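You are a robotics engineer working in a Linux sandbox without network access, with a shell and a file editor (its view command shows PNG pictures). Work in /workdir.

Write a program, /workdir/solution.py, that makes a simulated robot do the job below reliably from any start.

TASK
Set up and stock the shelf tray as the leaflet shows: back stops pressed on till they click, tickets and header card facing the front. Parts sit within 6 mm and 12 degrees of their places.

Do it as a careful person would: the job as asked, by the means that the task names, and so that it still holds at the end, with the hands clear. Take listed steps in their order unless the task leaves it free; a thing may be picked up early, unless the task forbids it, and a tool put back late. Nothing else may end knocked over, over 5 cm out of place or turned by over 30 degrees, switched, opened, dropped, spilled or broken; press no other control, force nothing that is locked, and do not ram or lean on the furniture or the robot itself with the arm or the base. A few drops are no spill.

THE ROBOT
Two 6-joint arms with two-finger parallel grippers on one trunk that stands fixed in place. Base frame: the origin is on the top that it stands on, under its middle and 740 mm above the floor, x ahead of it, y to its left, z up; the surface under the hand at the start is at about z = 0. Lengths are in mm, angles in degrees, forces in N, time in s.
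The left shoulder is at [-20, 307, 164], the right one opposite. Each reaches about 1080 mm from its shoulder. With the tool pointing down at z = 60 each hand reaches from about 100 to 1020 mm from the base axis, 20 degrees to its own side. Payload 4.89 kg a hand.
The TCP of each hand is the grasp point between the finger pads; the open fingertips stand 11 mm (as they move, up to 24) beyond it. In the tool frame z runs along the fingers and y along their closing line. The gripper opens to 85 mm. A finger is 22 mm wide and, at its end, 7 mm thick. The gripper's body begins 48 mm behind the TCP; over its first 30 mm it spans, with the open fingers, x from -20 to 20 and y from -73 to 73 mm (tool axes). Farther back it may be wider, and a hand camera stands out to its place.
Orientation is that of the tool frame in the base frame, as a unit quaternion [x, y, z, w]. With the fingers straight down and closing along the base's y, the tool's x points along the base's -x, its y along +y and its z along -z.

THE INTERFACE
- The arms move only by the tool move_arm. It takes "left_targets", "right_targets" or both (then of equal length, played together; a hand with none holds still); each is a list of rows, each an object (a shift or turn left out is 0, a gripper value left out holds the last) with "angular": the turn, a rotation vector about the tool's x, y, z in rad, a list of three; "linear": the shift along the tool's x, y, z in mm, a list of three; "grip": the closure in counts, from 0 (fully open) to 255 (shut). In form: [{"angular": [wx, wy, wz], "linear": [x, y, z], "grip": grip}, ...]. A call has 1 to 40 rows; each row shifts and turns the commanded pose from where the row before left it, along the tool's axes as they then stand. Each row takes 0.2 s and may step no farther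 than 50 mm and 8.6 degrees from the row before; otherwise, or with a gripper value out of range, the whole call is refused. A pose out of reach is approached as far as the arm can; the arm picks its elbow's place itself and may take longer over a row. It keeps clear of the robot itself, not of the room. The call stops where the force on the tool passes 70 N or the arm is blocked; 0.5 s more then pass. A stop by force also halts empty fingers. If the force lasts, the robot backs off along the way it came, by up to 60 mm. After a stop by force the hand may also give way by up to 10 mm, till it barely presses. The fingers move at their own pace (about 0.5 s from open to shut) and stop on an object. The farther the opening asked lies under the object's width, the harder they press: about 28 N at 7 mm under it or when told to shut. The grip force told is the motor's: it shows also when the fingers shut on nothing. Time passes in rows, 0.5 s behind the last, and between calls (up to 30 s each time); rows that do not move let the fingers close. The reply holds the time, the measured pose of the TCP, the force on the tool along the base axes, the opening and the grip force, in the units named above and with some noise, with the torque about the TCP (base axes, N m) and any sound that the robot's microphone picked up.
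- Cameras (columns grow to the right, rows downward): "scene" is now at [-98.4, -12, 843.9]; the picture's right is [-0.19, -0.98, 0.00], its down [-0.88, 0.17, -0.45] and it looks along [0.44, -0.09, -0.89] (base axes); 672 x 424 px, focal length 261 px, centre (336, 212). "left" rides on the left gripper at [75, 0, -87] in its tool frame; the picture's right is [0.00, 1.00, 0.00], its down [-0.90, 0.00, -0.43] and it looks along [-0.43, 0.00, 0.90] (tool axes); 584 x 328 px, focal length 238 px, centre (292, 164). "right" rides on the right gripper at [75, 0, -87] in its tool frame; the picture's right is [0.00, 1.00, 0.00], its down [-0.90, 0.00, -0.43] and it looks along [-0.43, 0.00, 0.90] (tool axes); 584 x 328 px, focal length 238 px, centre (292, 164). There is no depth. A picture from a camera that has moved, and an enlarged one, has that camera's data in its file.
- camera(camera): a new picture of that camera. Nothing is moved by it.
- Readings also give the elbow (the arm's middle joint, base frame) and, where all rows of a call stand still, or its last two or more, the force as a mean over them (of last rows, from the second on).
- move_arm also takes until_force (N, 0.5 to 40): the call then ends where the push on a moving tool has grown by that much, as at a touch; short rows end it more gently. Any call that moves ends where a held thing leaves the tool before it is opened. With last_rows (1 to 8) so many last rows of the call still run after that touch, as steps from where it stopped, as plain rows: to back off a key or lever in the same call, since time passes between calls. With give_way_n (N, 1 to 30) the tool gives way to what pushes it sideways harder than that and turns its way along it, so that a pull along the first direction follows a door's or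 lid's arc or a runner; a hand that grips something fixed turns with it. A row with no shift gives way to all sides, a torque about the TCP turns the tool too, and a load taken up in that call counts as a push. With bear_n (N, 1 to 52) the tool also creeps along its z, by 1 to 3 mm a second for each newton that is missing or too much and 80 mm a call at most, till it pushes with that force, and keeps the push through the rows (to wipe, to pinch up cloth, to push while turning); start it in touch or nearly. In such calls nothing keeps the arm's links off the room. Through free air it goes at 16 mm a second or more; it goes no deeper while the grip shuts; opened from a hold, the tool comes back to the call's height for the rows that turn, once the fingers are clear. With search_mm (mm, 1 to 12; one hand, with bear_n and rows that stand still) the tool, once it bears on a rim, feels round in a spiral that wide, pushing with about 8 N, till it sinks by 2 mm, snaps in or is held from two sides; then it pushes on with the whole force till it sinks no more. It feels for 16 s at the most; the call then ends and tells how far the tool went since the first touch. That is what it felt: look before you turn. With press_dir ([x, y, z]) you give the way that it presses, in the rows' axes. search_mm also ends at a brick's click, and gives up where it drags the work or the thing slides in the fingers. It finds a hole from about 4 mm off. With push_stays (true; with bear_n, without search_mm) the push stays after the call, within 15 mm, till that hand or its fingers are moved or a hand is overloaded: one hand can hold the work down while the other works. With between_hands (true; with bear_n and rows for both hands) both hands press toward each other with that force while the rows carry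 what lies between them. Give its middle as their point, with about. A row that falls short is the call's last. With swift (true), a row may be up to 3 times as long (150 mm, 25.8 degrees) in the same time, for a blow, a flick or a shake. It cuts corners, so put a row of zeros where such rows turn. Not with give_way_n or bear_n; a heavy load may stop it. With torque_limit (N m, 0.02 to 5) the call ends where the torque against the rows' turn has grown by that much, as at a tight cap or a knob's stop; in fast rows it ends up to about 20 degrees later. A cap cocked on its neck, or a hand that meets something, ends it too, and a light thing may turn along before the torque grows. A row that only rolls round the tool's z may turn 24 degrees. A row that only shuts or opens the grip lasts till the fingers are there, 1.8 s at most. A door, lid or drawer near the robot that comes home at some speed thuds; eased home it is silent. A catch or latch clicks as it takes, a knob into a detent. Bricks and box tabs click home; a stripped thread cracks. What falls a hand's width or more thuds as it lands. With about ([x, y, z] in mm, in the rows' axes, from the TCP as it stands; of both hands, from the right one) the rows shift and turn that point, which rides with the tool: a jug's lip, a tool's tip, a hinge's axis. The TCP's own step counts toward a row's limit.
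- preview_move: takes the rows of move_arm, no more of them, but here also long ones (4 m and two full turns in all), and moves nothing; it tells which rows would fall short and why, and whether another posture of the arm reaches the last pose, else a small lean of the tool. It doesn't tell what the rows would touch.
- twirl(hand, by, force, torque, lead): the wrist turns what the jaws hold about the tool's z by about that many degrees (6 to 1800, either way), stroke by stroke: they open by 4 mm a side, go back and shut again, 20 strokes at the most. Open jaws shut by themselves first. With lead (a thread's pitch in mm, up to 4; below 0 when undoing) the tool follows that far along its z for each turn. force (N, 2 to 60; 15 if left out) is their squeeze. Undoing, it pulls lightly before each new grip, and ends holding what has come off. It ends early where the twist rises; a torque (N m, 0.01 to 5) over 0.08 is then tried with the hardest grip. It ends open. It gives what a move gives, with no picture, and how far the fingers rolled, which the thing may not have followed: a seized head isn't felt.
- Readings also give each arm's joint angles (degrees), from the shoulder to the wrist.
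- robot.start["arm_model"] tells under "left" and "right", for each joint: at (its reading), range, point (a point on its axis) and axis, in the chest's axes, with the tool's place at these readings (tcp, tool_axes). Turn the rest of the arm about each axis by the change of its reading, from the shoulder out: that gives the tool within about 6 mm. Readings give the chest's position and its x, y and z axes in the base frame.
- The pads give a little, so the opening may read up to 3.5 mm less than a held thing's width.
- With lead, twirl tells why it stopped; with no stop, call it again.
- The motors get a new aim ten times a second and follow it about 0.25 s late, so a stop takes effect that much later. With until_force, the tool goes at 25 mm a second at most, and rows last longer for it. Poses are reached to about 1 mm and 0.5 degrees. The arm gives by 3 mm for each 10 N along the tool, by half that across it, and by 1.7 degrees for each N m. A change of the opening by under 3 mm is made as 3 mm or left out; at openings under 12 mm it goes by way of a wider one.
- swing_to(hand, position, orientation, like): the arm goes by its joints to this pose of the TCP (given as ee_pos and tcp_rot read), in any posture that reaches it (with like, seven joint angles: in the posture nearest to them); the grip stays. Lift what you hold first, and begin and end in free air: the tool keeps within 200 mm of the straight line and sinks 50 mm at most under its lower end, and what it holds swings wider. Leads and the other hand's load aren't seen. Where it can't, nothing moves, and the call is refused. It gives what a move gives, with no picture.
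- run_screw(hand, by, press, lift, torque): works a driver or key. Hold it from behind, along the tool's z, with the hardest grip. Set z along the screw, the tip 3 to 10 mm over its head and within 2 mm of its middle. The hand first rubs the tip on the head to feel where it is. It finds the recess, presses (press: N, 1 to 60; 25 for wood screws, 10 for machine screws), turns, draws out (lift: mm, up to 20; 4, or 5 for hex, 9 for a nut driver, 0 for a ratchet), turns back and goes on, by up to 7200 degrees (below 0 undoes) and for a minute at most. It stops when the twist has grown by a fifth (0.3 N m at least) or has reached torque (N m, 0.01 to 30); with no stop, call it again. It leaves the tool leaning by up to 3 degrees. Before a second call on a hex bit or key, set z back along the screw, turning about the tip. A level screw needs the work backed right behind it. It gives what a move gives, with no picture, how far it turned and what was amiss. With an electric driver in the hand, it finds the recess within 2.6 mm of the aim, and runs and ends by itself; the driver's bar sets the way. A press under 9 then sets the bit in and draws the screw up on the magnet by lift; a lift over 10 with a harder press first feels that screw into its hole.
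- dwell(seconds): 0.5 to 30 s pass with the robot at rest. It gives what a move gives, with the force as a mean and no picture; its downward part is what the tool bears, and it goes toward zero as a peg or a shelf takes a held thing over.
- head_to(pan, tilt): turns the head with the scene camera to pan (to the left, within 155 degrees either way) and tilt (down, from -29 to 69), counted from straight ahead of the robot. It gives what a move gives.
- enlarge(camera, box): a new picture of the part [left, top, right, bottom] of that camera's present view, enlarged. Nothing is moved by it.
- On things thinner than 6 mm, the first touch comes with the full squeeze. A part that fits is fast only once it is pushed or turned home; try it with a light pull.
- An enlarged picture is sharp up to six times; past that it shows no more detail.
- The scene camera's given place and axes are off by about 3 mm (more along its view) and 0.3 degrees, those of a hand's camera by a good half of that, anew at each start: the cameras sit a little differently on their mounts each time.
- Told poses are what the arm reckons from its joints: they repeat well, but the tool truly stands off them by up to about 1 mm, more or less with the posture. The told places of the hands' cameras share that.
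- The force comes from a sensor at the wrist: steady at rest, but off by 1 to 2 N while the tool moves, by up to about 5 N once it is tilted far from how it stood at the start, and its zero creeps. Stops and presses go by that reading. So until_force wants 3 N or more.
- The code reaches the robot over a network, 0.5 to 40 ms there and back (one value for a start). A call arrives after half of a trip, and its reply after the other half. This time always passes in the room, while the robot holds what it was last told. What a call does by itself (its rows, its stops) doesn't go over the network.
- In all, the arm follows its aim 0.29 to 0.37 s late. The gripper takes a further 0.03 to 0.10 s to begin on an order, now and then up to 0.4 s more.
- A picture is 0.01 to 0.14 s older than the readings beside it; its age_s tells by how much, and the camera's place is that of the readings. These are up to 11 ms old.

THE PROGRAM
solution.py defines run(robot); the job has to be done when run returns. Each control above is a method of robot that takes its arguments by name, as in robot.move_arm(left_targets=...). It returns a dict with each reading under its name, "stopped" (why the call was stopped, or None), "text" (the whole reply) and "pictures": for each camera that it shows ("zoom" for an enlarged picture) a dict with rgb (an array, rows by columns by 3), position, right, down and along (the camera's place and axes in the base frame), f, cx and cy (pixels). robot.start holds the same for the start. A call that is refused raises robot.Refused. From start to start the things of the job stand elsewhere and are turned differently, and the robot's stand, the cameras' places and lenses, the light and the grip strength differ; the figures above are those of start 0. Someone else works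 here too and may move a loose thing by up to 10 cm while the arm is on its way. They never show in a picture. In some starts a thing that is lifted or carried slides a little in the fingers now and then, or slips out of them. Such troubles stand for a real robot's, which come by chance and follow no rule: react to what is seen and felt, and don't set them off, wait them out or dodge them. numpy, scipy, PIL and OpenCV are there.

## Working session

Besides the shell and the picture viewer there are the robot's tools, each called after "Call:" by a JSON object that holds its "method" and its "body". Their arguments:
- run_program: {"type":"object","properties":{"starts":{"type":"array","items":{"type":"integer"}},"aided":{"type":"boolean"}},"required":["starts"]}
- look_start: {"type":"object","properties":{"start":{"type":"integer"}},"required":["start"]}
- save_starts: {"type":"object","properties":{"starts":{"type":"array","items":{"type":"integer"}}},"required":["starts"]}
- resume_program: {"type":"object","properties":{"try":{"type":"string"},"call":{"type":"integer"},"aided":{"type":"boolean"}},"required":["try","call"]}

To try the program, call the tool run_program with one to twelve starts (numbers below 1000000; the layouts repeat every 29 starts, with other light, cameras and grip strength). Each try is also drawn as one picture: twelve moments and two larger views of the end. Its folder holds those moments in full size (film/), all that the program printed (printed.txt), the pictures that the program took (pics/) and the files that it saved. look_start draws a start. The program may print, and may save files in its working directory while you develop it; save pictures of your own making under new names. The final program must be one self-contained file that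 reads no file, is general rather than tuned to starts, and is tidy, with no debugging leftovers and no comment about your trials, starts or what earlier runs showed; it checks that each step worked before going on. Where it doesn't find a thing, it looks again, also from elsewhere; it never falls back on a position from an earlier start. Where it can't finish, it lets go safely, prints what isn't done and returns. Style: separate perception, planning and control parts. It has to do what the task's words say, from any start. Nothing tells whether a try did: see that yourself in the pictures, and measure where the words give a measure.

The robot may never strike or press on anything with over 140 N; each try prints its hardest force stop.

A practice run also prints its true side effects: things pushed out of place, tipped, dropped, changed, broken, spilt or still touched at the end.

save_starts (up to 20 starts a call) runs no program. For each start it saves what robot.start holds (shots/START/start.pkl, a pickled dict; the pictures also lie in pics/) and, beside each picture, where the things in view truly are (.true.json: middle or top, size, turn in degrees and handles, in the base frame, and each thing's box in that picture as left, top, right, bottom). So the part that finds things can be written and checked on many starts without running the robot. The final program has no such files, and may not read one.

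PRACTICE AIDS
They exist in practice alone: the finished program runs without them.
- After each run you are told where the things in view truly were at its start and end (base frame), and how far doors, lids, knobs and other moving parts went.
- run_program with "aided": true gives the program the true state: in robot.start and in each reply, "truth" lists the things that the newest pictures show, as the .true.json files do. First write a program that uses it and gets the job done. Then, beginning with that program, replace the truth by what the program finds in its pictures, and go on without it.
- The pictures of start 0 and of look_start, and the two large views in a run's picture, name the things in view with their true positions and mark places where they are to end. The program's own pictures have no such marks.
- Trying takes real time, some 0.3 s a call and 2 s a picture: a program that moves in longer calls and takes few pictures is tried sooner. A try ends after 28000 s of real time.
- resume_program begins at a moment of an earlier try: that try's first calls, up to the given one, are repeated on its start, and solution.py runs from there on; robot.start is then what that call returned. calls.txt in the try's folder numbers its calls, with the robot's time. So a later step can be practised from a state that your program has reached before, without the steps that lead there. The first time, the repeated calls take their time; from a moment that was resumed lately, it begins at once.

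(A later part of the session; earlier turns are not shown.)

Call:
{"method": "run_program", "body": {"starts": [103,114,143,119,116,144], "aided": true}}

```text
start 103: the program ran to its end; ended at 1102 s after 408 calls; force stops 0; side effects: none; picture: runs/035_start103/film.png
truly, at the start (base frame, mm): shelf tray plate middle [328.0, 0.0, 18.0], turned -90.0 degrees; lane divider middle [331.0, 202.0, 36.0], turned 1.0 degrees; lane divider middle [331.0, 236.0, 36.0], turned 1.0 degrees; lane divider middle [330.0, 270.0, 36.0], turned 1.0 degrees; lane divider middle [330.0, 304.0, 36.0], turned 1.0 degrees; front fence middle [477.0, -6.0, 26.0], turned -94.0 degrees; header card middle [588.0, -272.0, 73.0], turned -83.0 degrees; mini liner carton middle [125.0, -112.0, 44.0], turned -112.0 degrees; cotton swab carton middle [445.0, -369.0, 44.0], turned -15.0 degrees; green price ticket middle [257.0, -249.0, 24.0], turned -92.0 degrees; fabric plaster carton middle [383.0, -218.0, 44.0], turned 101.0 degrees; red price ticket middle [254.0, -324.0, 24.0], turned -92.0 degrees; back stop middle [191.0, 320.0, 36.0], turned -80.0 degrees; back stop middle [372.0, 407.0, 36.0], turned -47.0 degrees; shelf tray leaflet middle [631.0, 173.0, 133.0], turned -87.0 degrees; card holder middle [588.0, -272.0, 20.0], turned -83.0 degrees
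truly, at the end (base frame, mm): shelf tray plate middle [328.0, 0.0, 18.0], turned -90.0 degrees; lane divider middle [331.0, 202.0, 36.0], turned 1.0 degrees; lane divider middle [331.0, 236.0, 36.0], turned 1.0 degrees; lane divider middle [330.0, 270.0, 36.0], turned 1.0 degrees; lane divider middle [330.0, 304.0, 36.0], turned 1.0 degrees; front fence middle [477.0, -6.0, 26.0], turned -94.0 degrees; header card middle [588.0, -272.0, 73.0], turned -83.0 degrees; mini liner carton middle [125.0, -112.0, 44.0], turned -112.0 degrees; purple price ticket middle [251.0, -399.0, 24.0], turned -92.0 degrees; cotton swab carton middle [445.0, -369.0, 44.0], turned -15.0 degrees; green price ticket middle [257.0, -249.0, 24.0], turned -92.0 degrees; fabric plaster carton middle [383.0, -218.0, 44.0], turned 101.0 degrees; red price ticket middle [254.0, -324.0, 24.0], turned -92.0 degrees; back stop middle [124.0, 333.0, 36.0], turned -131.0 degrees; back stop middle [328.0, 0.0, 48.0], turned -90.0 degrees; back stop middle [328.0, 74.0, 48.0], turned -90.0 degrees
Setback: the fingers met something beside the back stop.
Setback: the fingers met something beside the back stop.
Setback: the fingers met something beside the back stop.
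Setback: the fingers met something beside the back stop.
Setback: the fingers met something beside the back stop.
Setback: the fingers met something beside the back stop.
Setback: the fingers met something beside the back stop.
Setback: the fingers met something beside the back stop.
Setback: the fingers met something beside the back stop.
Setback: the fingers met something beside the back stop.
Setback: the fingers met something beside the back stop.
Setback: the fingers met something beside the back stop.
Setback: the fingers met something beside the back stop.
Setback: the fingers met something beside the back stop.
Setback: the fingers met something beside the back stop.
Setback: the fingers met something beside the back stop.
Setback: the fingers met something beside the back stop.
Not in place: back stop, divider, divider, divider, divider, fence, purple carton, green carton, red carton, purple ticket, green ticket, red ticket, header card

start 114: the program ran to its end; ended at 1165 s after 432 calls; force stops 0; side effects: none; picture: runs/035_start114/film.png
truly, at the start (base frame, mm): shelf tray plate middle [228.0, -12.0, 18.0], turned -156.0 degrees; lane divider middle [290.0, 215.0, 36.0], turned 0.0 degrees; lane divider middle [289.0, 249.0, 36.0], turned 0.0 degrees; lane divider middle [289.0, 283.0, 36.0], turned 0.0 degrees; lane divider middle [289.0, 317.0, 36.0], turned 0.0 degrees; front fence middle [459.0, -49.0, 26.0], turned -89.0 degrees; header card middle [483.0, -309.0, 73.0], turned -94.0 degrees; mini liner carton middle [332.0, -276.0, 44.0], turned 12.0 degrees; cotton swab carton middle [290.0, -433.0, 44.0], turned -123.0 degrees; green price ticket middle [212.0, -227.0, 24.0], turned -99.0 degrees; fabric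 plaster carton middle [583.0, -270.0, 44.0], turned -162.0 degrees; back stop middle [201.0, 376.0, 36.0], turned -102.0 degrees; back stop middle [286.0, 386.0, 36.0], turned -116.0 degrees; back stop middle [400.0, 351.0, 36.0], turned -104.0 degrees; shelf tray leaflet middle [637.0, 71.0, 133.0], turned -87.0 degrees; fence holder middle [459.0, -49.0, 10.0], turned -89.0 degrees
truly, at the end (base frame, mm): shelf tray plate middle [252.0, -15.0, 18.0], turned -156.0 degrees; lane divider middle [154.0, -68.0, 40.0], turned -66.0 degrees; lane divider middle [221.0, -38.0, 40.0], turned -65.0 degrees; lane divider middle [356.0, 23.0, 40.0], turned -66.0 degrees; lane divider middle [288.0, -7.0, 40.0], turned -66.0 degrees; front fence middle [226.0, 41.0, 30.0], turned -156.0 degrees; header card middle [286.0, -91.0, 77.0], turned -156.0 degrees; mini liner carton middle [306.0, 45.0, 56.0], turned 24.0 degrees; cotton swab carton middle [238.0, 15.0, 56.0], turned -155.0 degrees; green price ticket middle [216.0, 63.0, 28.0], turned -156.0 degrees; fabric plaster carton middle [171.0, -15.0, 56.0], turned -156.0 degrees; red price ticket middle [149.0, 32.0, 28.0], turned -156.0 degrees; back stop middle [184.0, -46.0, 48.0], turned -156.0 degrees; back stop middle [319.0, 15.0, 48.0], turned -156.0 degrees; back stop middle [252.0, -15.0, 48.0], turned -156.0 degrees; fence holder middle [459.0, -49.0, 10.0], turned -89.0 degrees
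Setback: there is no room for the fingers at the back stop.
Setback: the red carton slipped out of the fingers.
The tray is set up and stocked.

start 143: the program ran to its end; ended at 1033 s after 384 calls; force stops 0; side effects: none; picture: runs/035_start143/film.png
truly, at the start (base frame, mm): shelf tray plate middle [228.0, -12.0, 18.0], turned -156.0 degrees; lane divider middle [290.0, 215.0, 36.0], turned 0.0 degrees; lane divider middle [289.0, 249.0, 36.0], turned 0.0 degrees; lane divider middle [289.0, 283.0, 36.0], turned 0.0 degrees; lane divider middle [289.0, 317.0, 36.0], turned 0.0 degrees; front fence middle [459.0, -49.0, 26.0], turned -89.0 degrees; header card middle [483.0, -309.0, 73.0], turned -94.0 degrees; mini liner carton middle [332.0, -276.0, 44.0], turned 12.0 degrees; cotton swab carton middle [290.0, -433.0, 44.0], turned -123.0 degrees; green price ticket middle [212.0, -227.0, 24.0], turned -99.0 degrees; fabric plaster carton middle [583.0, -270.0, 44.0], turned -162.0 degrees; red price ticket middle [200.0, -301.0, 24.0], turned -99.0 degrees; back stop middle [201.0, 376.0, 36.0], turned -102.0 degrees; back stop middle [286.0, 386.0, 36.0], turned -116.0 degrees; back stop middle [400.0, 351.0, 36.0], turned -104.0 degrees; shelf tray leaflet middle [637.0, 71.0, 133.0], turned -87.0 degrees
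truly, at the end (base frame, mm): shelf tray plate middle [251.0, -14.0, 18.0], turned -156.0 degrees; lane divider middle [153.0, -66.0, 40.0], turned -66.0 degrees; lane divider middle [221.0, -36.0, 40.0], turned -66.0 degrees; lane divider middle [356.0, 24.0, 40.0], turned -66.0 degrees; lane divider middle [289.0, -6.0, 40.0], turned -66.0 degrees; front fence middle [226.0, 43.0, 30.0], turned -156.0 degrees; header card middle [286.0, -89.0, 77.0], turned -156.0 degrees; mini liner carton middle [306.0, 47.0, 56.0], turned 24.0 degrees; purple price ticket middle [284.0, 95.0, 28.0], turned -156.0 degrees; cotton swab carton middle [237.0, 18.0, 56.0], turned -156.0 degrees; green price ticket middle [216.0, 64.0, 28.0], turned -156.0 degrees; fabric plaster carton middle [171.0, -13.0, 56.0], turned -156.0 degrees; red price ticket middle [149.0, 35.0, 28.0], turned -156.0 degrees; back stop middle [184.0, -44.0, 48.0], turned -156.0 degrees; back stop middle [319.0, 17.0, 48.0], turned -156.0 degrees; back stop middle [251.0, -14.0, 48.0], turned -156.0 degrees
The tray is set up and stocked.

start 119: the program ran to its end; ended at 1131 s after 404 calls; force stops 0; side effects: none; picture: runs/035_start119/film.png
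truly, at the start (base frame, mm): shelf tray plate middle [257.0, -105.0, 18.0], turned -49.0 degrees; lane divider middle [301.0, 105.0, 36.0], turned -1.0 degrees; lane divider middle [302.0, 139.0, 36.0], turned -1.0 degrees; lane divider middle [302.0, 173.0, 36.0], turned -1.0 degrees; lane divider middle [302.0, 207.0, 36.0], turned -1.0 degrees; front fence middle [482.0, -55.0, 26.0], turned -101.0 degrees; header card middle [525.0, -422.0, 73.0], turned -99.0 degrees; mini liner carton middle [187.0, -494.0, 44.0], turned -66.0 degrees; purple price ticket middle [266.0, -508.0, 24.0], turned -94.0 degrees; cotton swab carton middle [391.0, -554.0, 44.0], turned -155.0 degrees; green price ticket middle [277.0, -358.0, 24.0], turned -94.0 degrees; fabric plaster carton middle [170.0, -321.0, 44.0], turned -147.0 degrees; red price ticket middle [272.0, -433.0, 24.0], turned -94.0 degrees; back stop middle [95.0, 148.0, 8.0], turned -164.0 degrees; back stop middle [422.0, 179.0, 36.0], turned -103.0 degrees; back stop middle [418.0, 284.0, 36.0], turned -71.0 degrees
truly, at the end (base frame, mm): shelf tray plate middle [257.0, -105.0, 18.0], turned -49.0 degrees; lane divider middle [190.0, -16.0, 40.0], turned 41.0 degrees; lane divider middle [239.0, -72.0, 40.0], turned 42.0 degrees; lane divider middle [287.0, -127.0, 40.0], turned 42.0 degrees; lane divider middle [336.0, -183.0, 40.0], turned 42.0 degrees; front fence middle [211.0, -146.0, 30.0], turned -49.0 degrees; header card middle [320.0, -50.0, 77.0], turned -49.0 degrees; mini liner carton middle [184.0, -71.0, 56.0], turned -48.0 degrees; purple price ticket middle [143.0, -106.0, 28.0], turned -48.0 degrees; cotton swab carton middle [233.0, -126.0, 56.0], turned 131.0 degrees; green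 price ticket middle [193.0, -161.0, 28.0], turned -49.0 degrees; fabric plaster carton middle [281.0, -182.0, 56.0], turned -48.0 degrees; red price ticket middle [242.0, -217.0, 28.0], turned -49.0 degrees; back stop middle [306.0, -160.0, 48.0], turned -49.0 degrees; back stop middle [257.0, -105.0, 48.0], turned -49.0 degrees; back stop middle [208.0, -49.0, 48.0], turned -49.0 degrees
Setback: the back stop slipped out of the fingers.
The tray is set up and stocked.

start 116: the program ran to its end; ended at 1410 s after 480 calls; force stops 0; side effects: none; picture: runs/035_start116/film.png
truly, at the start (base frame, mm): shelf tray plate middle [157.0, -218.0, 18.0], turned -24.0 degrees; lane divider middle [316.0, -29.0, 36.0], turned -3.0 degrees; lane divider middle [318.0, 5.0, 36.0], turned -3.0 degrees; lane divider middle [320.0, 39.0, 36.0], turned -3.0 degrees; lane divider middle [322.0, 73.0, 36.0], turned -3.0 degrees; front fence middle [492.0, -194.0, 26.0], turned -92.0 degrees; header card middle [484.0, -461.0, 73.0], turned -96.0 degrees; mini liner carton middle [653.0, -463.0, 44.0], turned -58.0 degrees; purple price ticket middle [244.0, -597.0, 24.0], turned -102.0 degrees; cotton swab carton middle [386.0, -596.0, 44.0], turned -171.0 degrees; green price ticket middle [274.0, -451.0, 24.0], turned -102.0 degrees; fabric plaster carton middle [391.0, -483.0, 44.0], turned 39.0 degrees; red price ticket middle [259.0, -524.0, 24.0], turned -102.0 degrees; back stop middle [212.0, 74.0, 36.0], turned -88.0 degrees; back stop middle [368.0, 233.0, 36.0], turned -69.0 degrees; back stop middle [480.0, 139.0, 8.0], turned 132.0 degrees
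truly, at the end (base frame, mm): shelf tray plate middle [157.0, -218.0, 18.0], turned -24.0 degrees; lane divider middle [58.0, -165.0, 40.0], turned 66.0 degrees; lane divider middle [126.0, -195.0, 40.0], turned 66.0 degrees; lane divider middle [193.0, -226.0, 40.0], turned 66.0 degrees; lane divider middle [261.0, -255.0, 40.0], turned 66.0 degrees; front fence middle [131.0, -275.0, 30.0], turned -24.0 degrees; header card middle [190.0, -142.0, 77.0], turned -24.0 degrees; mini liner carton middle [75.0, -218.0, 56.0], turned -24.0 degrees; purple price ticket middle [54.0, -267.0, 28.0], turned -24.0 degrees; cotton swab carton middle [142.0, -249.0, 56.0], turned 156.0 degrees; green price ticket middle [122.0, -296.0, 28.0], turned -24.0 degrees; fabric plaster carton middle [211.0, -279.0, 56.0], turned -23.0 degrees; red price ticket middle [189.0, -327.0, 28.0], turned -24.0 degrees; back stop middle [157.0, -218.0, 48.0], turned 156.0 degrees; back stop middle [89.0, -188.0, 48.0], turned -24.0 degrees; back stop middle [224.0, -248.0, 48.0], turned -24.0 degrees
Setback: the green carton slipped out of the fingers.
The tray is set up and stocked.

start 144: the program ran to its end; ended at 1097 s after 396 calls; force stops 0; side effects: none; picture: runs/035_start144/film.png
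truly, at the start (base frame, mm): shelf tray plate middle [212.0, 8.0, 18.0], turned -2.0 degrees; lane divider middle [314.0, 158.0, 36.0], turned 12.0 degrees; lane divider middle [308.0, 191.0, 36.0], turned 12.0 degrees; lane divider middle [301.0, 225.0, 36.0], turned 12.0 degrees; lane divider middle [294.0, 258.0, 36.0], turned 12.0 degrees; front fence middle [428.0, -35.0, 26.0], turned -88.0 degrees; header card middle [396.0, -294.0, 73.0], turned -76.0 degrees; purple price ticket middle [236.0, -328.0, 24.0], turned -110.0 degrees; cotton swab carton middle [139.0, -186.0, 44.0], turned -115.0 degrees; green price ticket middle [287.0, -187.0, 24.0], turned -110.0 degrees; fabric plaster carton middle [551.0, -209.0, 44.0], turned -20.0 degrees; red price ticket middle [262.0, -257.0, 24.0], turned -110.0 degrees; back stop middle [196.0, 426.0, 36.0], turned -104.0 degrees; back stop middle [308.0, 391.0, 36.0], turned -104.0 degrees; back stop middle [414.0, 377.0, 8.0], turned 17.0 degrees; shelf tray leaflet middle [606.0, 135.0, 133.0], turned -82.0 degrees
truly, at the end (base frame, mm): shelf tray plate middle [212.0, 8.0, 18.0], turned -2.0 degrees; lane divider middle [176.0, 18.0, 40.0], turned 88.0 degrees; lane divider middle [249.0, 14.0, 40.0], turned 88.0 degrees; lane divider middle [324.0, 11.0, 40.0], turned 88.0 degrees; lane divider middle [101.0, 20.0, 40.0], turned -92.0 degrees; front fence middle [210.0, -55.0, 30.0], turned -2.0 degrees; header card middle [215.0, 91.0, 77.0], turned -2.0 degrees; mini liner carton middle [136.0, -22.0, 56.0], turned -2.0 degrees; purple price ticket middle [135.0, -75.0, 28.0], turned -2.0 degrees; cotton swab carton middle [211.0, -26.0, 56.0], turned 178.0 degrees; green price ticket middle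 [209.0, -78.0, 28.0], turned -2.0 degrees; fabric plaster carton middle [285.0, -28.0, 56.0], turned -3.0 degrees; red price ticket middle [283.0, -81.0, 28.0], turned -2.0 degrees; back stop middle [286.0, 5.0, 48.0], turned 178.0 degrees; back stop middle [138.0, 11.0, 48.0], turned 178.0 degrees; back stop middle [212.0, 8.0, 48.0], turned 178.0 degrees
The tray is set up and stocked.
```

```bash
cd /workdir; ls; ls runs | tail -8; wc -l dev/src/*.py; ls runs/035_start103; grep -n "" runs/035_start103/printed.txt | head -60
```

```text
__pycache__
dev
lay.py
pics
runs
shots
solution.py
start0
tile.py
033_start99
034_start103
035_start103
035_start114
035_start116
035_start119
035_start143
035_start144
   178 dev/src/a_geometry.py
   121 dev/src/b_kit.py
    99 dev/src/b_world.py
   151 dev/src/c_body.py
   342 dev/src/d_look.py
   159 dev/src/e_fit.py
    82 dev/src/e_stock.py
   160 dev/src/e_track.py
   136 dev/src/f_grasp.py
   427 dev/src/f_plan.py
   180 dev/src/g_control.py
   447 dev/src/h_job.py
  2482 total
calls.txt
film
film.png
log.pkl
pics
printed.txt
solution.py
trace.txt
1:Setback: the fingers met something beside the back stop.
2:Setback: the fingers met something beside the back stop.
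3:Setback: the fingers met something beside the back stop.
4:Setback: the fingers met something beside the back stop.
5:Setback: the fingers met something beside the back stop.
6:Setback: the fingers met something beside the back stop.
7:Setback: the fingers met something beside the back stop.
8:Setback: the fingers met something beside the back stop.
9:Setback: the fingers met something beside the back stop.
10:Setback: the fingers met something beside the back stop.
11:Setback: the fingers met something beside the back stop.
12:Setback: the fingers met something beside the back stop.
13:Setback: the fingers met something beside the back stop.
14:Setback: the fingers met something beside the back stop.
15:Setback: the fingers met something beside the back stop.
16:Setback: the fingers met something beside the back stop.
17:Setback: the fingers met something beside the back stop.
18:Not in place: back stop, divider, divider, divider, divider, fence, purple carton, green carton, red carton, purple ticket, green ticket, red ticket, header card
```

```bash
cd /workdir; cat dev/src/f_plan.py
```

```text
def own_slack(posture, hand):
    """By how much an arm with its load keeps clear of itself and the trunk; below zero it doesn't."""
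    links, root, hand = posture.links, posture.hull[posture.ROOT], hand.at(posture.tool)
    load = hand[len(OPEN_HAND):]
    return min(root.clearance(links[posture.WRIST]) - 8, root.clearance(hand) - 7, links[posture.FOREARM].clearance(hand) - 15,
               TRUNK.clearance(hand) - 18, TRUNK.clearance(posture.hull) - 11, load.clearance(TURRETS) - 3)


def slack(posture, hand, obstacles, margin):
    """The same, also for the room."""
    if posture is None:
        return -99.0
    return min(hand.at(posture.tool).clearance(obstacles, max(margin, 0) + 30) - margin,
               posture.hull[posture.BEYOND].clearance(obstacles) - 8, own_slack(posture, hand))


def slack_between(posture, hand, neighbour, far_hand=OPEN_HAND):
    """The same for the other arm."""
    hand, far_hand = hand.at(posture.tool), far_hand.at(neighbour.tool)
    return min(neighbour.hull.clearance(posture.hull), neighbour.hull.clearance(hand),
               posture.hull.clearance(far_hand), hand.clearance(far_hand, 60) - 12) - 26


def upright(side, pan, roll=0):
    """The posture in which an arm waits."""
    return Posture(side, (pan, 0, 30, 30, 90, roll))


def swing(a, b):
    """The postures from one to another, with all joints moving together."""
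    count = int(np.ceil(np.abs(a.joints - b.joints) @ SWEEPS / 2)) + 1
    return [Posture(a.side, joints) for joints in np.linspace(a.joints, b.joints, count + 1)]


@dataclass
class Reach:
    """A hand on a part, with a clear way to it, and the other arm's rests that leave that way clear."""
    side: str
    grasp: Grasp
    tool: np.ndarray
    rests: list
    cost: float
    way: np.ndarray = None          # the direction that the hand comes from
    lift: np.ndarray = None         # its first move once it has the part


@dataclass
class Carry:
    part: Thing
    spot: Spot
    pick: Reach
    put: Reach
    cost: float
    meeting: np.ndarray = None      # the part's pose as it goes from one hand to the other


@contextlib.contextmanager
def supposed(part, spot):
    """For planning ahead, takes a part as set down at a spot."""
    before = dict(vars(part))
    vars(part).update(vars(spot), found=True, doubtful=False, hold=None)
    yield
    vars(part).update(before)


def cheapest(carries):
    return min(filter(None, carries), key=lambda carry: carry.cost, default=None)


def suits(grasp, spot):
    """Whether a part can be set down there from above in this grasp."""
    tool = spot.pose @ grasp.tool
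    return tool[2, 2] < -0.42 and abs(tool[2, 1]) < 0.15 and (grasp.final or not spot.slot or spot.carrier.kind is not PLATE)


class Planner:
    """Chooses hands, grasps and ways, for the world and the arms as they now stand."""

    def __init__(self, world, postures, barred=(), stalls=()):
        self.world, self.postures, self.barred, self.stalls = world, postures, barred, stalls
        self.random = np.random.default_rng(0)
        self.pans = {side: self.pan_span(postures[side]) for side in SIDES}
        self.rests = {side: self.rest_postures(side) for side in SIDES}

    def obstacles(self, *without):
        return Boxes.joined([self.world.room(), self.world.obstacles(*without)])

    def pan_span(self, posture):
        """How far an arm can pan before its shoulder meets something."""
        obstacles, now = self.world.obstacles(), posture.joints[0]

        def room(pan):
            return upright(posture.side, pan).hull[Posture.SHOULDER].clearance(obstacles)

        least = min(3.0, room(now) - 0.01)
        return [list(itertools.takewhile(lambda pan: room(pan) >= least, np.arange(now, 170 * way, way)))[-1]
                for way in (-1, 1)]

    def rest_postures(self, side):
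        low, high = self.pans[side]
        pans = sorted(set(np.clip((-135, -90, -62, -45, 0, 40, 80), low, high).round()))
        postures, obstacles = [upright(side, pan) for pan in pans], self.obstacles()
        return [posture for posture in postures if slack(posture, OPEN_HAND, obstacles, 30) > 5]

    def rests_beside(self, postures, hand):
        """The other arm's rests that leave room for these postures."""
        return [rest for rest in self.rests[other(postures[0].side)]
                if all(slack_between(posture, hand, rest) >= 0 for posture in postures)]

    def reaching(self, side, tool):
        """The posture for a pose that the arm can get to, or None."""
        posture, (low, high) = Posture.reaching(side, tool), self.pans[side]
        barred = any(side == failed and max(difference(tool, pose)) < 25 for failed, pose in self.barred)
        return posture if posture and low - 1 <= posture.joints[0] <= high + 1 and not barred else None

    def outlook(self, side, point, height, degrees):
        """A pose, with the tool at this height and turned about so far, from which the hand's camera sees a point."""
        obstacles, sight = self.obstacles(), CAMERA_MOUNT[:3, 2]
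        aimed = CAMERA_MOUNT[:3, 3] + sight * (height - CAMERA_MOUNT[2, 3]) / sight[2]
        steps = itertools.product(both_signs((0, 1, 2, 3)), both_signs((0, 1, 2, 3)), both_signs((0, 1, 2)), (0, 1, 2))
        for x, y, turns, up in sorted(steps, key=np.linalg.norm):
            tool = (shift(point[0] + x * height / 6, point[1] + y * height / 6, up * 40)
                    @ turn(Z, degrees + 20 * turns) @ DOWN @ shift(*-aimed))
            posture = self.reaching(side, tool)
            if slack(posture, OPEN_HAND, obstacles, TRAVEL_MARGIN + 5) >= 0 and self.rests_beside([posture], OPEN_HAND):
                return posture
        return None

    def reach(self, side, part, pose, grasp, gap, slanting=False):
        """How a hand with this opening comes down to the part at this pose, steeply or along its fingers, or None."""
        tool, obstacles = pose @ grasp.tool, self.obstacles(part)
        way = -tool[:3, 2] if slanting else way_out(tool)
        lift = way_out(tool) if slanting and part.slot else way
        steps = [along(way, out) for out in (0, 104, 20, 45, 70)] + [along(lift, up) for up in (20, 40) if lift is not way]
        postures = [self.reaching(side, step @ tool) for step in steps]
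        if None in postures:
            return None
        load = Boxes.joined([gripper(gap), part.kind.shape.boxes.at(inverse(grasp.tool))])
        least = min(slack(postures[0], gripper(grasp.width), obstacles, GRASP_MARGIN), own_slack(postures[1], load))
        obstacles = Boxes.joined([obstacles, part.kind.shape.boxes.at(pose)])
        for posture in postures:
            least = least if least < 0 else min(least, slack(posture, gripper(gap), obstacles, GRASP_MARGIN), own_slack(posture, load))
        rests = least >= 0 and self.rests_beside(postures[:2], load)
        if not rests:
            return None
        distance = np.linalg.norm(tool[:2, 3] - base_of(side)[:2])
        return Reach(side, grasp, tool, rests, 4 / (1 + least) + max(0, distance - 750) / 80 + 3 * slanting
                     + (postures[0].joints[5] / 170) ** 4 + 2 * (1 - len(rests) / len(self.rests[other(side)])), way, 30 * lift)

    def approach(self, side, part, grasp):
        """How an empty hand gets to a grasp on a part, or None."""
        reach = functools.partial(self.reach, side, part, part.pose, grasp, grasp.opening)
        may_slant = not grasp.low and (part.pose @ grasp.tool)[2, 2] > -0.8 and way_out(part.pose @ grasp.tool)[2] > 0.98
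        return reach() or (reach(slanting=True) if may_slant else None)

    def picks(self, part):
        """The grasps on a part where it is, and a function that tells the reaches for one of them."""
        pose, hold = part.pose, part.hold
        if hold:
            return [hold.grasp], lambda grasp: [Reach(hold.side, grasp, pose @ grasp.tool, [], 0)]

        @functools.lru_cache(maxsize=None)
        def reaches(grasp):
            return list(filter(None, (self.approach(side, part, grasp) for side in SIDES)))

        return grasps_on(part), reaches

    def vacant(self, part, spot):
        """Whether no stray part lies in the way down to a spot."""
        strays = Boxes.joined(thing.boxes for thing in self.world.things
                              if thing.kind in PARTS and thing is not part and not self.world.in_place(thing))
        return all(part.kind.shape.boxes.at(shift(z=up) @ spot.pose).clearance(strays) > 0 for up in (0, part.kind.height))

    def puts(self, part, side, grasp, spots):
        for spot in spots:
            put = suits(grasp, spot) and self.vacant(part, spot) and self.reach(side, part, spot.pose, grasp, grasp.release)
            if put:
                # A ticket is set in with the camera over the tray's front, where no carton hides the plate.
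                put.cost += 2 * (spot.carrier is self.world.plate and part.kind is TICKET and grasp.tool[1, 0] > 0)
                yield spot, put

    def direct(self, part, picks, spots):
        """The cheapest carry in one hand."""
        (grasps, reaches), carries = picks, []
        for grasp in [grasp for grasp in grasps if suits(grasp, spots[0])]:
            if any(grasp.cost > carry.cost - 1 for carry in carries) or len(carries) > 7:
                break
            carries += [Carry(part, spot, pick, put, grasp.cost + pick.cost + put.cost
                              + difference(part.pose, spot.pose)[1] / 180)
                        for pick in reaches(grasp) for spot, put in self.puts(part, pick.side, grasp, spots)]
        return cheapest(carries)

    def handed_over(self, part, picks, spots):
        """The cheapest carry in which one hand takes the part from the other."""
        grasps, reaches = picks
        starts = list(itertools.islice(itertools.chain.from_iterable(map(reaches, grasps)), 80))
        ends = [end for grasp in top_grasps(part.kind) if starts and grasp.final and grasp.opening > grasp.width + 10
                for side in SIDES for end in self.puts(part, side, grasp, spots)]
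        carries = [Carry(part, spot, pick, put, 10 + pick.grasp.cost + pick.cost + put.grasp.cost + put.cost)
                   for pick in starts for spot, put in ends if put.side != pick.side]
        apart = (carry for carry in sorted(carries, key=lambda carry: carry.cost) if share(carry.pick.grasp, carry.put.grasp))
        for carry in itertools.islice(apart, 25):
            carry.meeting = self.meeting(carry)
            if carry.meeting is not None:
                return carry
        return None

    def meeting(self, carry):
        """A pose in mid-air at which both hands can hold the part, or None."""
        reaches = carry.pick, carry.put
        left, right = (reach.grasp.tool for reach in sorted(reaches, key=lambda reach: reach.side))
        apart = unit(right[:3, 2] - left[:3, 2])
        ahead = unit(np.cross(left[:3, 2] + right[:3, 2] + 0.01 * left[:3, 0], apart))
        level, obstacles = inverse(frame(np.column_stack([ahead, apart, np.cross(ahead, apart)]))), self.obstacles(carry.part)
        for pitch, yaw, y, x in itertools.product((0, 30, 60), (0, 25, -25), (0, 150, -150, 300, -300), (380, 280, 480)):
            pose = shift(x, y, 300) @ turn(Z, yaw) @ turn(Y, -pitch) @ level
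            postures = [[self.reaching(reach.side, pose @ reach.grasp.tool @ shift(z=-back)) for back in (0, 60, 120)]
                        for reach in reaches]
            if (all(slack(posture, loaded(carry.part, reach.grasp), obstacles, 30) >= 0
                    for reach, way in zip(reaches, postures) for posture in way)
                    and postures[0][0].hull.clearance(postures[1][0].hull) > 25
                    and all(self.rests_beside(way[::2], OPEN_HAND) for way in postures)):
                return pose
        return None

    def free_points(self, part):
        """Open points on the table, the roomiest near the part first; most of them within reach of both hands."""
        (near, _), (right, left) = self.world.table
        size = part.kind.shape.size.max()
        points = table_grid(((near + 150, 600), (right + 150, left - 150)), 30, 10).reshape(-1, 3)
        room = np.minimum(self.world.obstacles(part).distance(points), 110 + size / 4)
        nearer, farther = np.sort([np.linalg.norm((points - base_of(side))[:, :2], axis=1) for side in SIDES], 0)
        worth = room - 0.15 * np.linalg.norm(points - part.position, axis=1) + 0.6 * np.minimum(nearer, 380)
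        chosen = []
        for i in np.argsort(-worth):
            if (room[i] > 16 + size / 2 and nearer[i] > 250 and (len(chosen) < 3 or farther[i] < 820)
                    and all(np.linalg.norm(points[i, :2] - point) > 80 for point in chosen)):
                chosen.append(points[i, :2])
        return chosen[:9]

    def way_stations(self, part, standing):
        """Groups of like spots where the part can stand, or lie, till it is taken anew."""
        if standing and part.kind not in (STOP, CARTON):
            return [[Spot(holder.pose @ slot.floor @ shift(z=part.kind.height / 2) @ turn(Z, flip), holder, slot)]
                    for holder in self.world.things if holder.kind in HOLDERS for slot in holder.kind.slots
                    if slot.takes(part.kind) and self.world.sitting_in(slot) in (None, part) for flip in (0, 180)]
        rests = part.kind.rests[:1] if standing else [max(lying_ways(part.kind), key=lambda rest: rest[2, :3] @ part.pose[2, :3])]
        return [[Spot(shift(*point) @ turn(Z, degrees + flip) @ rest) for flip in ((0, 180) if standing else (0,))]
                for point in self.free_points(part) for degrees in range(0, 180 if standing else 360, 60) for rest in rests]

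    def next_carry(self, slots):
        """The cheapest carry towards one of these slots, by as few way stations as can be."""
        parts = [part for part in self.world.kit if part.hold] or self.world.loose_parts
        pairs = [(part, slot) for slot in (slots if len(slots[0].kind.colours) > 1 else slots[:1])
                 for part in parts if (part.kind, part.colour) == (slot.kind, slot.colour)]
        direct = {pair: self.plan(*pair, 0) for pair in pairs}
        roundabout = filter(None, (self.plan(*pair) for pair in pairs if not direct[pair]))
        if slots[0].kind is CARTON:
            # A carton in the tray may stand in a shoulder's way, so those that change hands are fetched first.
            carry = next(roundabout, None) or cheapest(direct.values())
        else:
            carry = cheapest(direct.values()) or next(roundabout, None)
        carry = carry or self.make_room(pairs)
        if carry:
            carry.put.rests = self.open_rests(carry)
        return carry

    def make_room(self, pairs):
        """A carry that takes aside a part which keeps a hand or a shoulder from one of these parts and slots."""
        wanted = [part for part, _ in pairs]
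        for part in self.world.loose_parts:
            if part not in wanted and not part.carrier and not any(other_part.hold for other_part in wanted):
                with supposed(part, Spot(shift(z=-1000))):
                    later = Planner(self.world, self.postures, self.barred)
                    helps = any(later.plan(*pair, 1) for pair in pairs)
                carry = helps and self.set_down(part)
                if carry:
                    return carry
        return None

    def open_rests(self, carry):
        """Those rests of the idle arm from which it still gets to the most parts after this carry."""
        with supposed(carry.part, carry.spot):
            busy, obstacles = Posture.reaching(carry.put.side, carry.put.tool), self.world.obstacles()
            rests = [rest for rest in carry.put.rests if rest.hull[Posture.SHOULDER].clearance(obstacles) > 2]
            spans = [tuple(np.round(self.pan_span(rest), -1)) for rest in rests]
            if len(set(spans)) < 2:
                return rests or carry.put.rests
            counts = {}
            for span, rest in dict(zip(spans, rests)).items():
                later = Planner(self.world, {busy.side: busy, rest.side: rest})
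                counts[span] = sum(any(map(reaches, grasps)) for grasps, reaches in map(later.picks, self.world.loose_parts))
        return [rest for rest, span in zip(rests, spans) if counts[span] == max(counts.values())]

    def plan(self, part, slot, stops=2):
        """The next carry towards a slot of the plate, by at most so many way stations."""
        plate, picks = self.world.plate, self.picks(part)
        spots = [Spot(seat, plate, slot) for seat in self.world.seats(slot)]
        carry = not part.doubtful and self.direct(part, picks, spots)
        if carry or not stops:
            return carry or None
        return (self.detour(part, slot, self.direct, picks, True, 0)
                or not part.doubtful and self.handed_over(part, picks, spots)
                or self.detour(part, slot, self.handed_over, picks, True, 0)
                or stops > 1 and self.detour(part, slot, self.direct, picks, False, 1) or None)

    def detour(self, part, slot, means, picks, standing, stops):
        """The best carry to a way station from which the part can go on."""
        options = []
        for spots in self.way_stations(part, standing):
            first = means(part, picks, spots)
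            if first:
                with supposed(part, first.spot):
                    second = self.plan(part, slot, stops)
                if second:
                    first.cost += second.cost
                    options.append(first)
            if len(options) >= 3:
                break
        return cheapest(options)

    def set_down(self, part):
        """A carry of a part to any spot where it stays."""
        picks, stations = self.picks(part), self.way_stations(part, True) + self.way_stations(part, False)
        return next(filter(None, (self.direct(part, picks, spots) for spots in stations)), None)

    def tray_pull(self):
        """A short pull on the empty tray's middle post, if the mast leaves an upright hand no room at some slot."""
        plate, obstacles = self.world.plate, self.world.obstacles(self.world.plate)
        hands = [[gripper(grasp.release).at(plate.pose @ slot.seat @ grasp.tool) for grasp in top_grasps(slot.kind)
                  if grasp.final and grasp.tool[2, 2] < -0.999] for slot in PLATE.slots]

        def room(offset):
            return min(max(min(hand.at(shift(*offset + up * Z)).clearance(MAST_FOOT, 10) for up in (0, 25, 50))
                           for hand in ways) for ways in hands)

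        if room(0 * X) > 3:
            return None
        offsets = [apply(turn(Z, degrees), length * X) for length in (20, 30, 40) for degrees in range(-90, 91, 30)]
        offsets = [offset for offset in offsets if plate.boxes.at(shift(*offset)).clearance(obstacles) > 12]
        grasps = list(pinches(PLATE.slots[1].floor[:3, 3] + 1.5 * Z, Y, -Z, POST[1], 0, low=True))
        for offset in sorted(offsets, key=lambda offset: np.linalg.norm(offset) / 10 - room(offset))[:3]:
            spot = Spot(shift(*offset) @ plate.pose)
            carry = cheapest(Carry(plate, spot, pick, put, grasp.cost + pick.cost) for grasp in grasps for side in SIDES
                             for pick in filter(None, [self.approach(side, plate, grasp)])
                             for put in filter(None, [self.reach(side, plate, spot.pose, grasp, grasp.release)]))
            if carry:
                carry.pick.lift = offset
                return carry
        return None

    def passable(self, carry):
        """Whether the hand that picks a part up has a route onwards with it."""
        pick, hand = carry.pick, loaded(carry.part, carry.pick.grasp)
        onward = carry.meeting @ pick.grasp.tool if carry.meeting is not None else shift(z=104) @ carry.put.tool
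        start, goal = (Posture.reaching(pick.side, tool) for tool in (shift(*pick.lift) @ pick.tool, onward))
        return bool(start and goal) and any(self.route(start, goal, hand, rest, OPEN_HAND, carry.part) is not None
                                            for rest in self.rests_beside([goal], hand))

    def route(self, start, goal, hand, neighbour, far_hand, *without):
        """Legs of tool poses from one posture to another, or None."""
        obstacles, corners = self.obstacles(*without), hand.corners().reshape(-1, 3)
        low, high = self.pans[start.side]
        stalls = [(place, min(STALL_RADIUS, np.linalg.norm(start.tool[:3, 3] - place)))
                  for side, place in self.stalls if side == start.side]

        def room(posture, margin=TRAVEL_MARGIN):
            own = slack(posture, hand, obstacles, margin)
            return own if posture is None else min(own, slack_between(posture, hand, neighbour, far_hand),
                                                   *(np.linalg.norm(posture.tool[:3, 3] - place) - radius for place, radius in stalls))

        def in_the_open(posture):
            return (posture is not None and low - 2 <= posture.joints[0] <= high + 2
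                    and apply(posture.tool, corners)[:, 2].min() >= TRAVEL_HEIGHT and room(posture) >= -4)

        def clear(postures):
            return all(in_the_open(postures[i]) for i in self.random.permutation(len(postures)))

        def rises(end):
            """Ways up from an end that come out into the open: straight, or else bent, rather towards the shoulder."""
            way, margin = [end], min(hand.at(end.tool).clearance(obstacles), 0)
            least = min(room(end, margin), 0) - 3
            inward = unit((base_of(end.side) - end.tool[:3, 3]) * (1, 1, 0))
            while way[-1] and (len(way) == 1 or way[-1].tool[2, 3] < 520):
                if in_the_open(way[-1]):
                    yield list(way)
                    margin, least = TRAVEL_MARGIN, -4
                up = Posture.reaching(end.side, shift(z=20) @ way[-1].tool)
                bent = (Posture.reaching(end.side, along(0.5 * Z + apply(turn(Z, degrees), inward), 20) @ way[-1].tool)
                        for degrees in (0, 180, 35, -35, 70, -70))
                way.append(up if room(up, margin) >= least else next((one for one in bent if room(one) >= -4), None))

        def legs(*ways):
            return [[posture.tool for posture in way] for way in ways if len(way) > 1]

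        def branch(tree, via):
            """Joins a posture to the nearest end in a tree of ways; gives the ways that lead to it, or None."""
            end, ways = min(tree, key=lambda node: np.abs(node[0].joints - via.joints) @ SWEEPS + 25 * len(node[1]))
            if not clear(swing(end, via)):
                return None
            tree.append((via, ways + [swing(end, via)]))
            return tree[-1][1]

        ups, downs = list(rises(start)), list(rises(goal))
        if not ups or not downs:
            return None
        pairs = [[min(ways, key=lambda way: abs(way[-1].tool[2, 3] - height)) for ways in (ups, downs)]
                 for height in range(90, 541, 25)]
        for up, down in pairs:
            across = swing(up[-1], down[-1])
            if clear(across):
                return legs(up, across, down[::-1])
        trees = [[(way[-1], [way]) for way in ways] for ways in zip(*pairs)]
        for _ in range(400):
            up, down = pairs[self.random.integers(len(pairs))]
            joints = up[-1].joints + (down[-1].joints - up[-1].joints) * self.random.uniform(-0.1, 1.1, 6)
            joints[:3] += self.random.normal(0, 22, 3)
            joints[3:5] = joints[1] + joints[2], 90
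            via = Posture.reaching(start.side, Posture(start.side, joints).tool)
            if not in_the_open(via):
                continue
            out, back = (branch(tree, via) for tree in trees)
            if out and back:
                return legs(*out, *(way[::-1] for way in back[::-1]))
        return None
```

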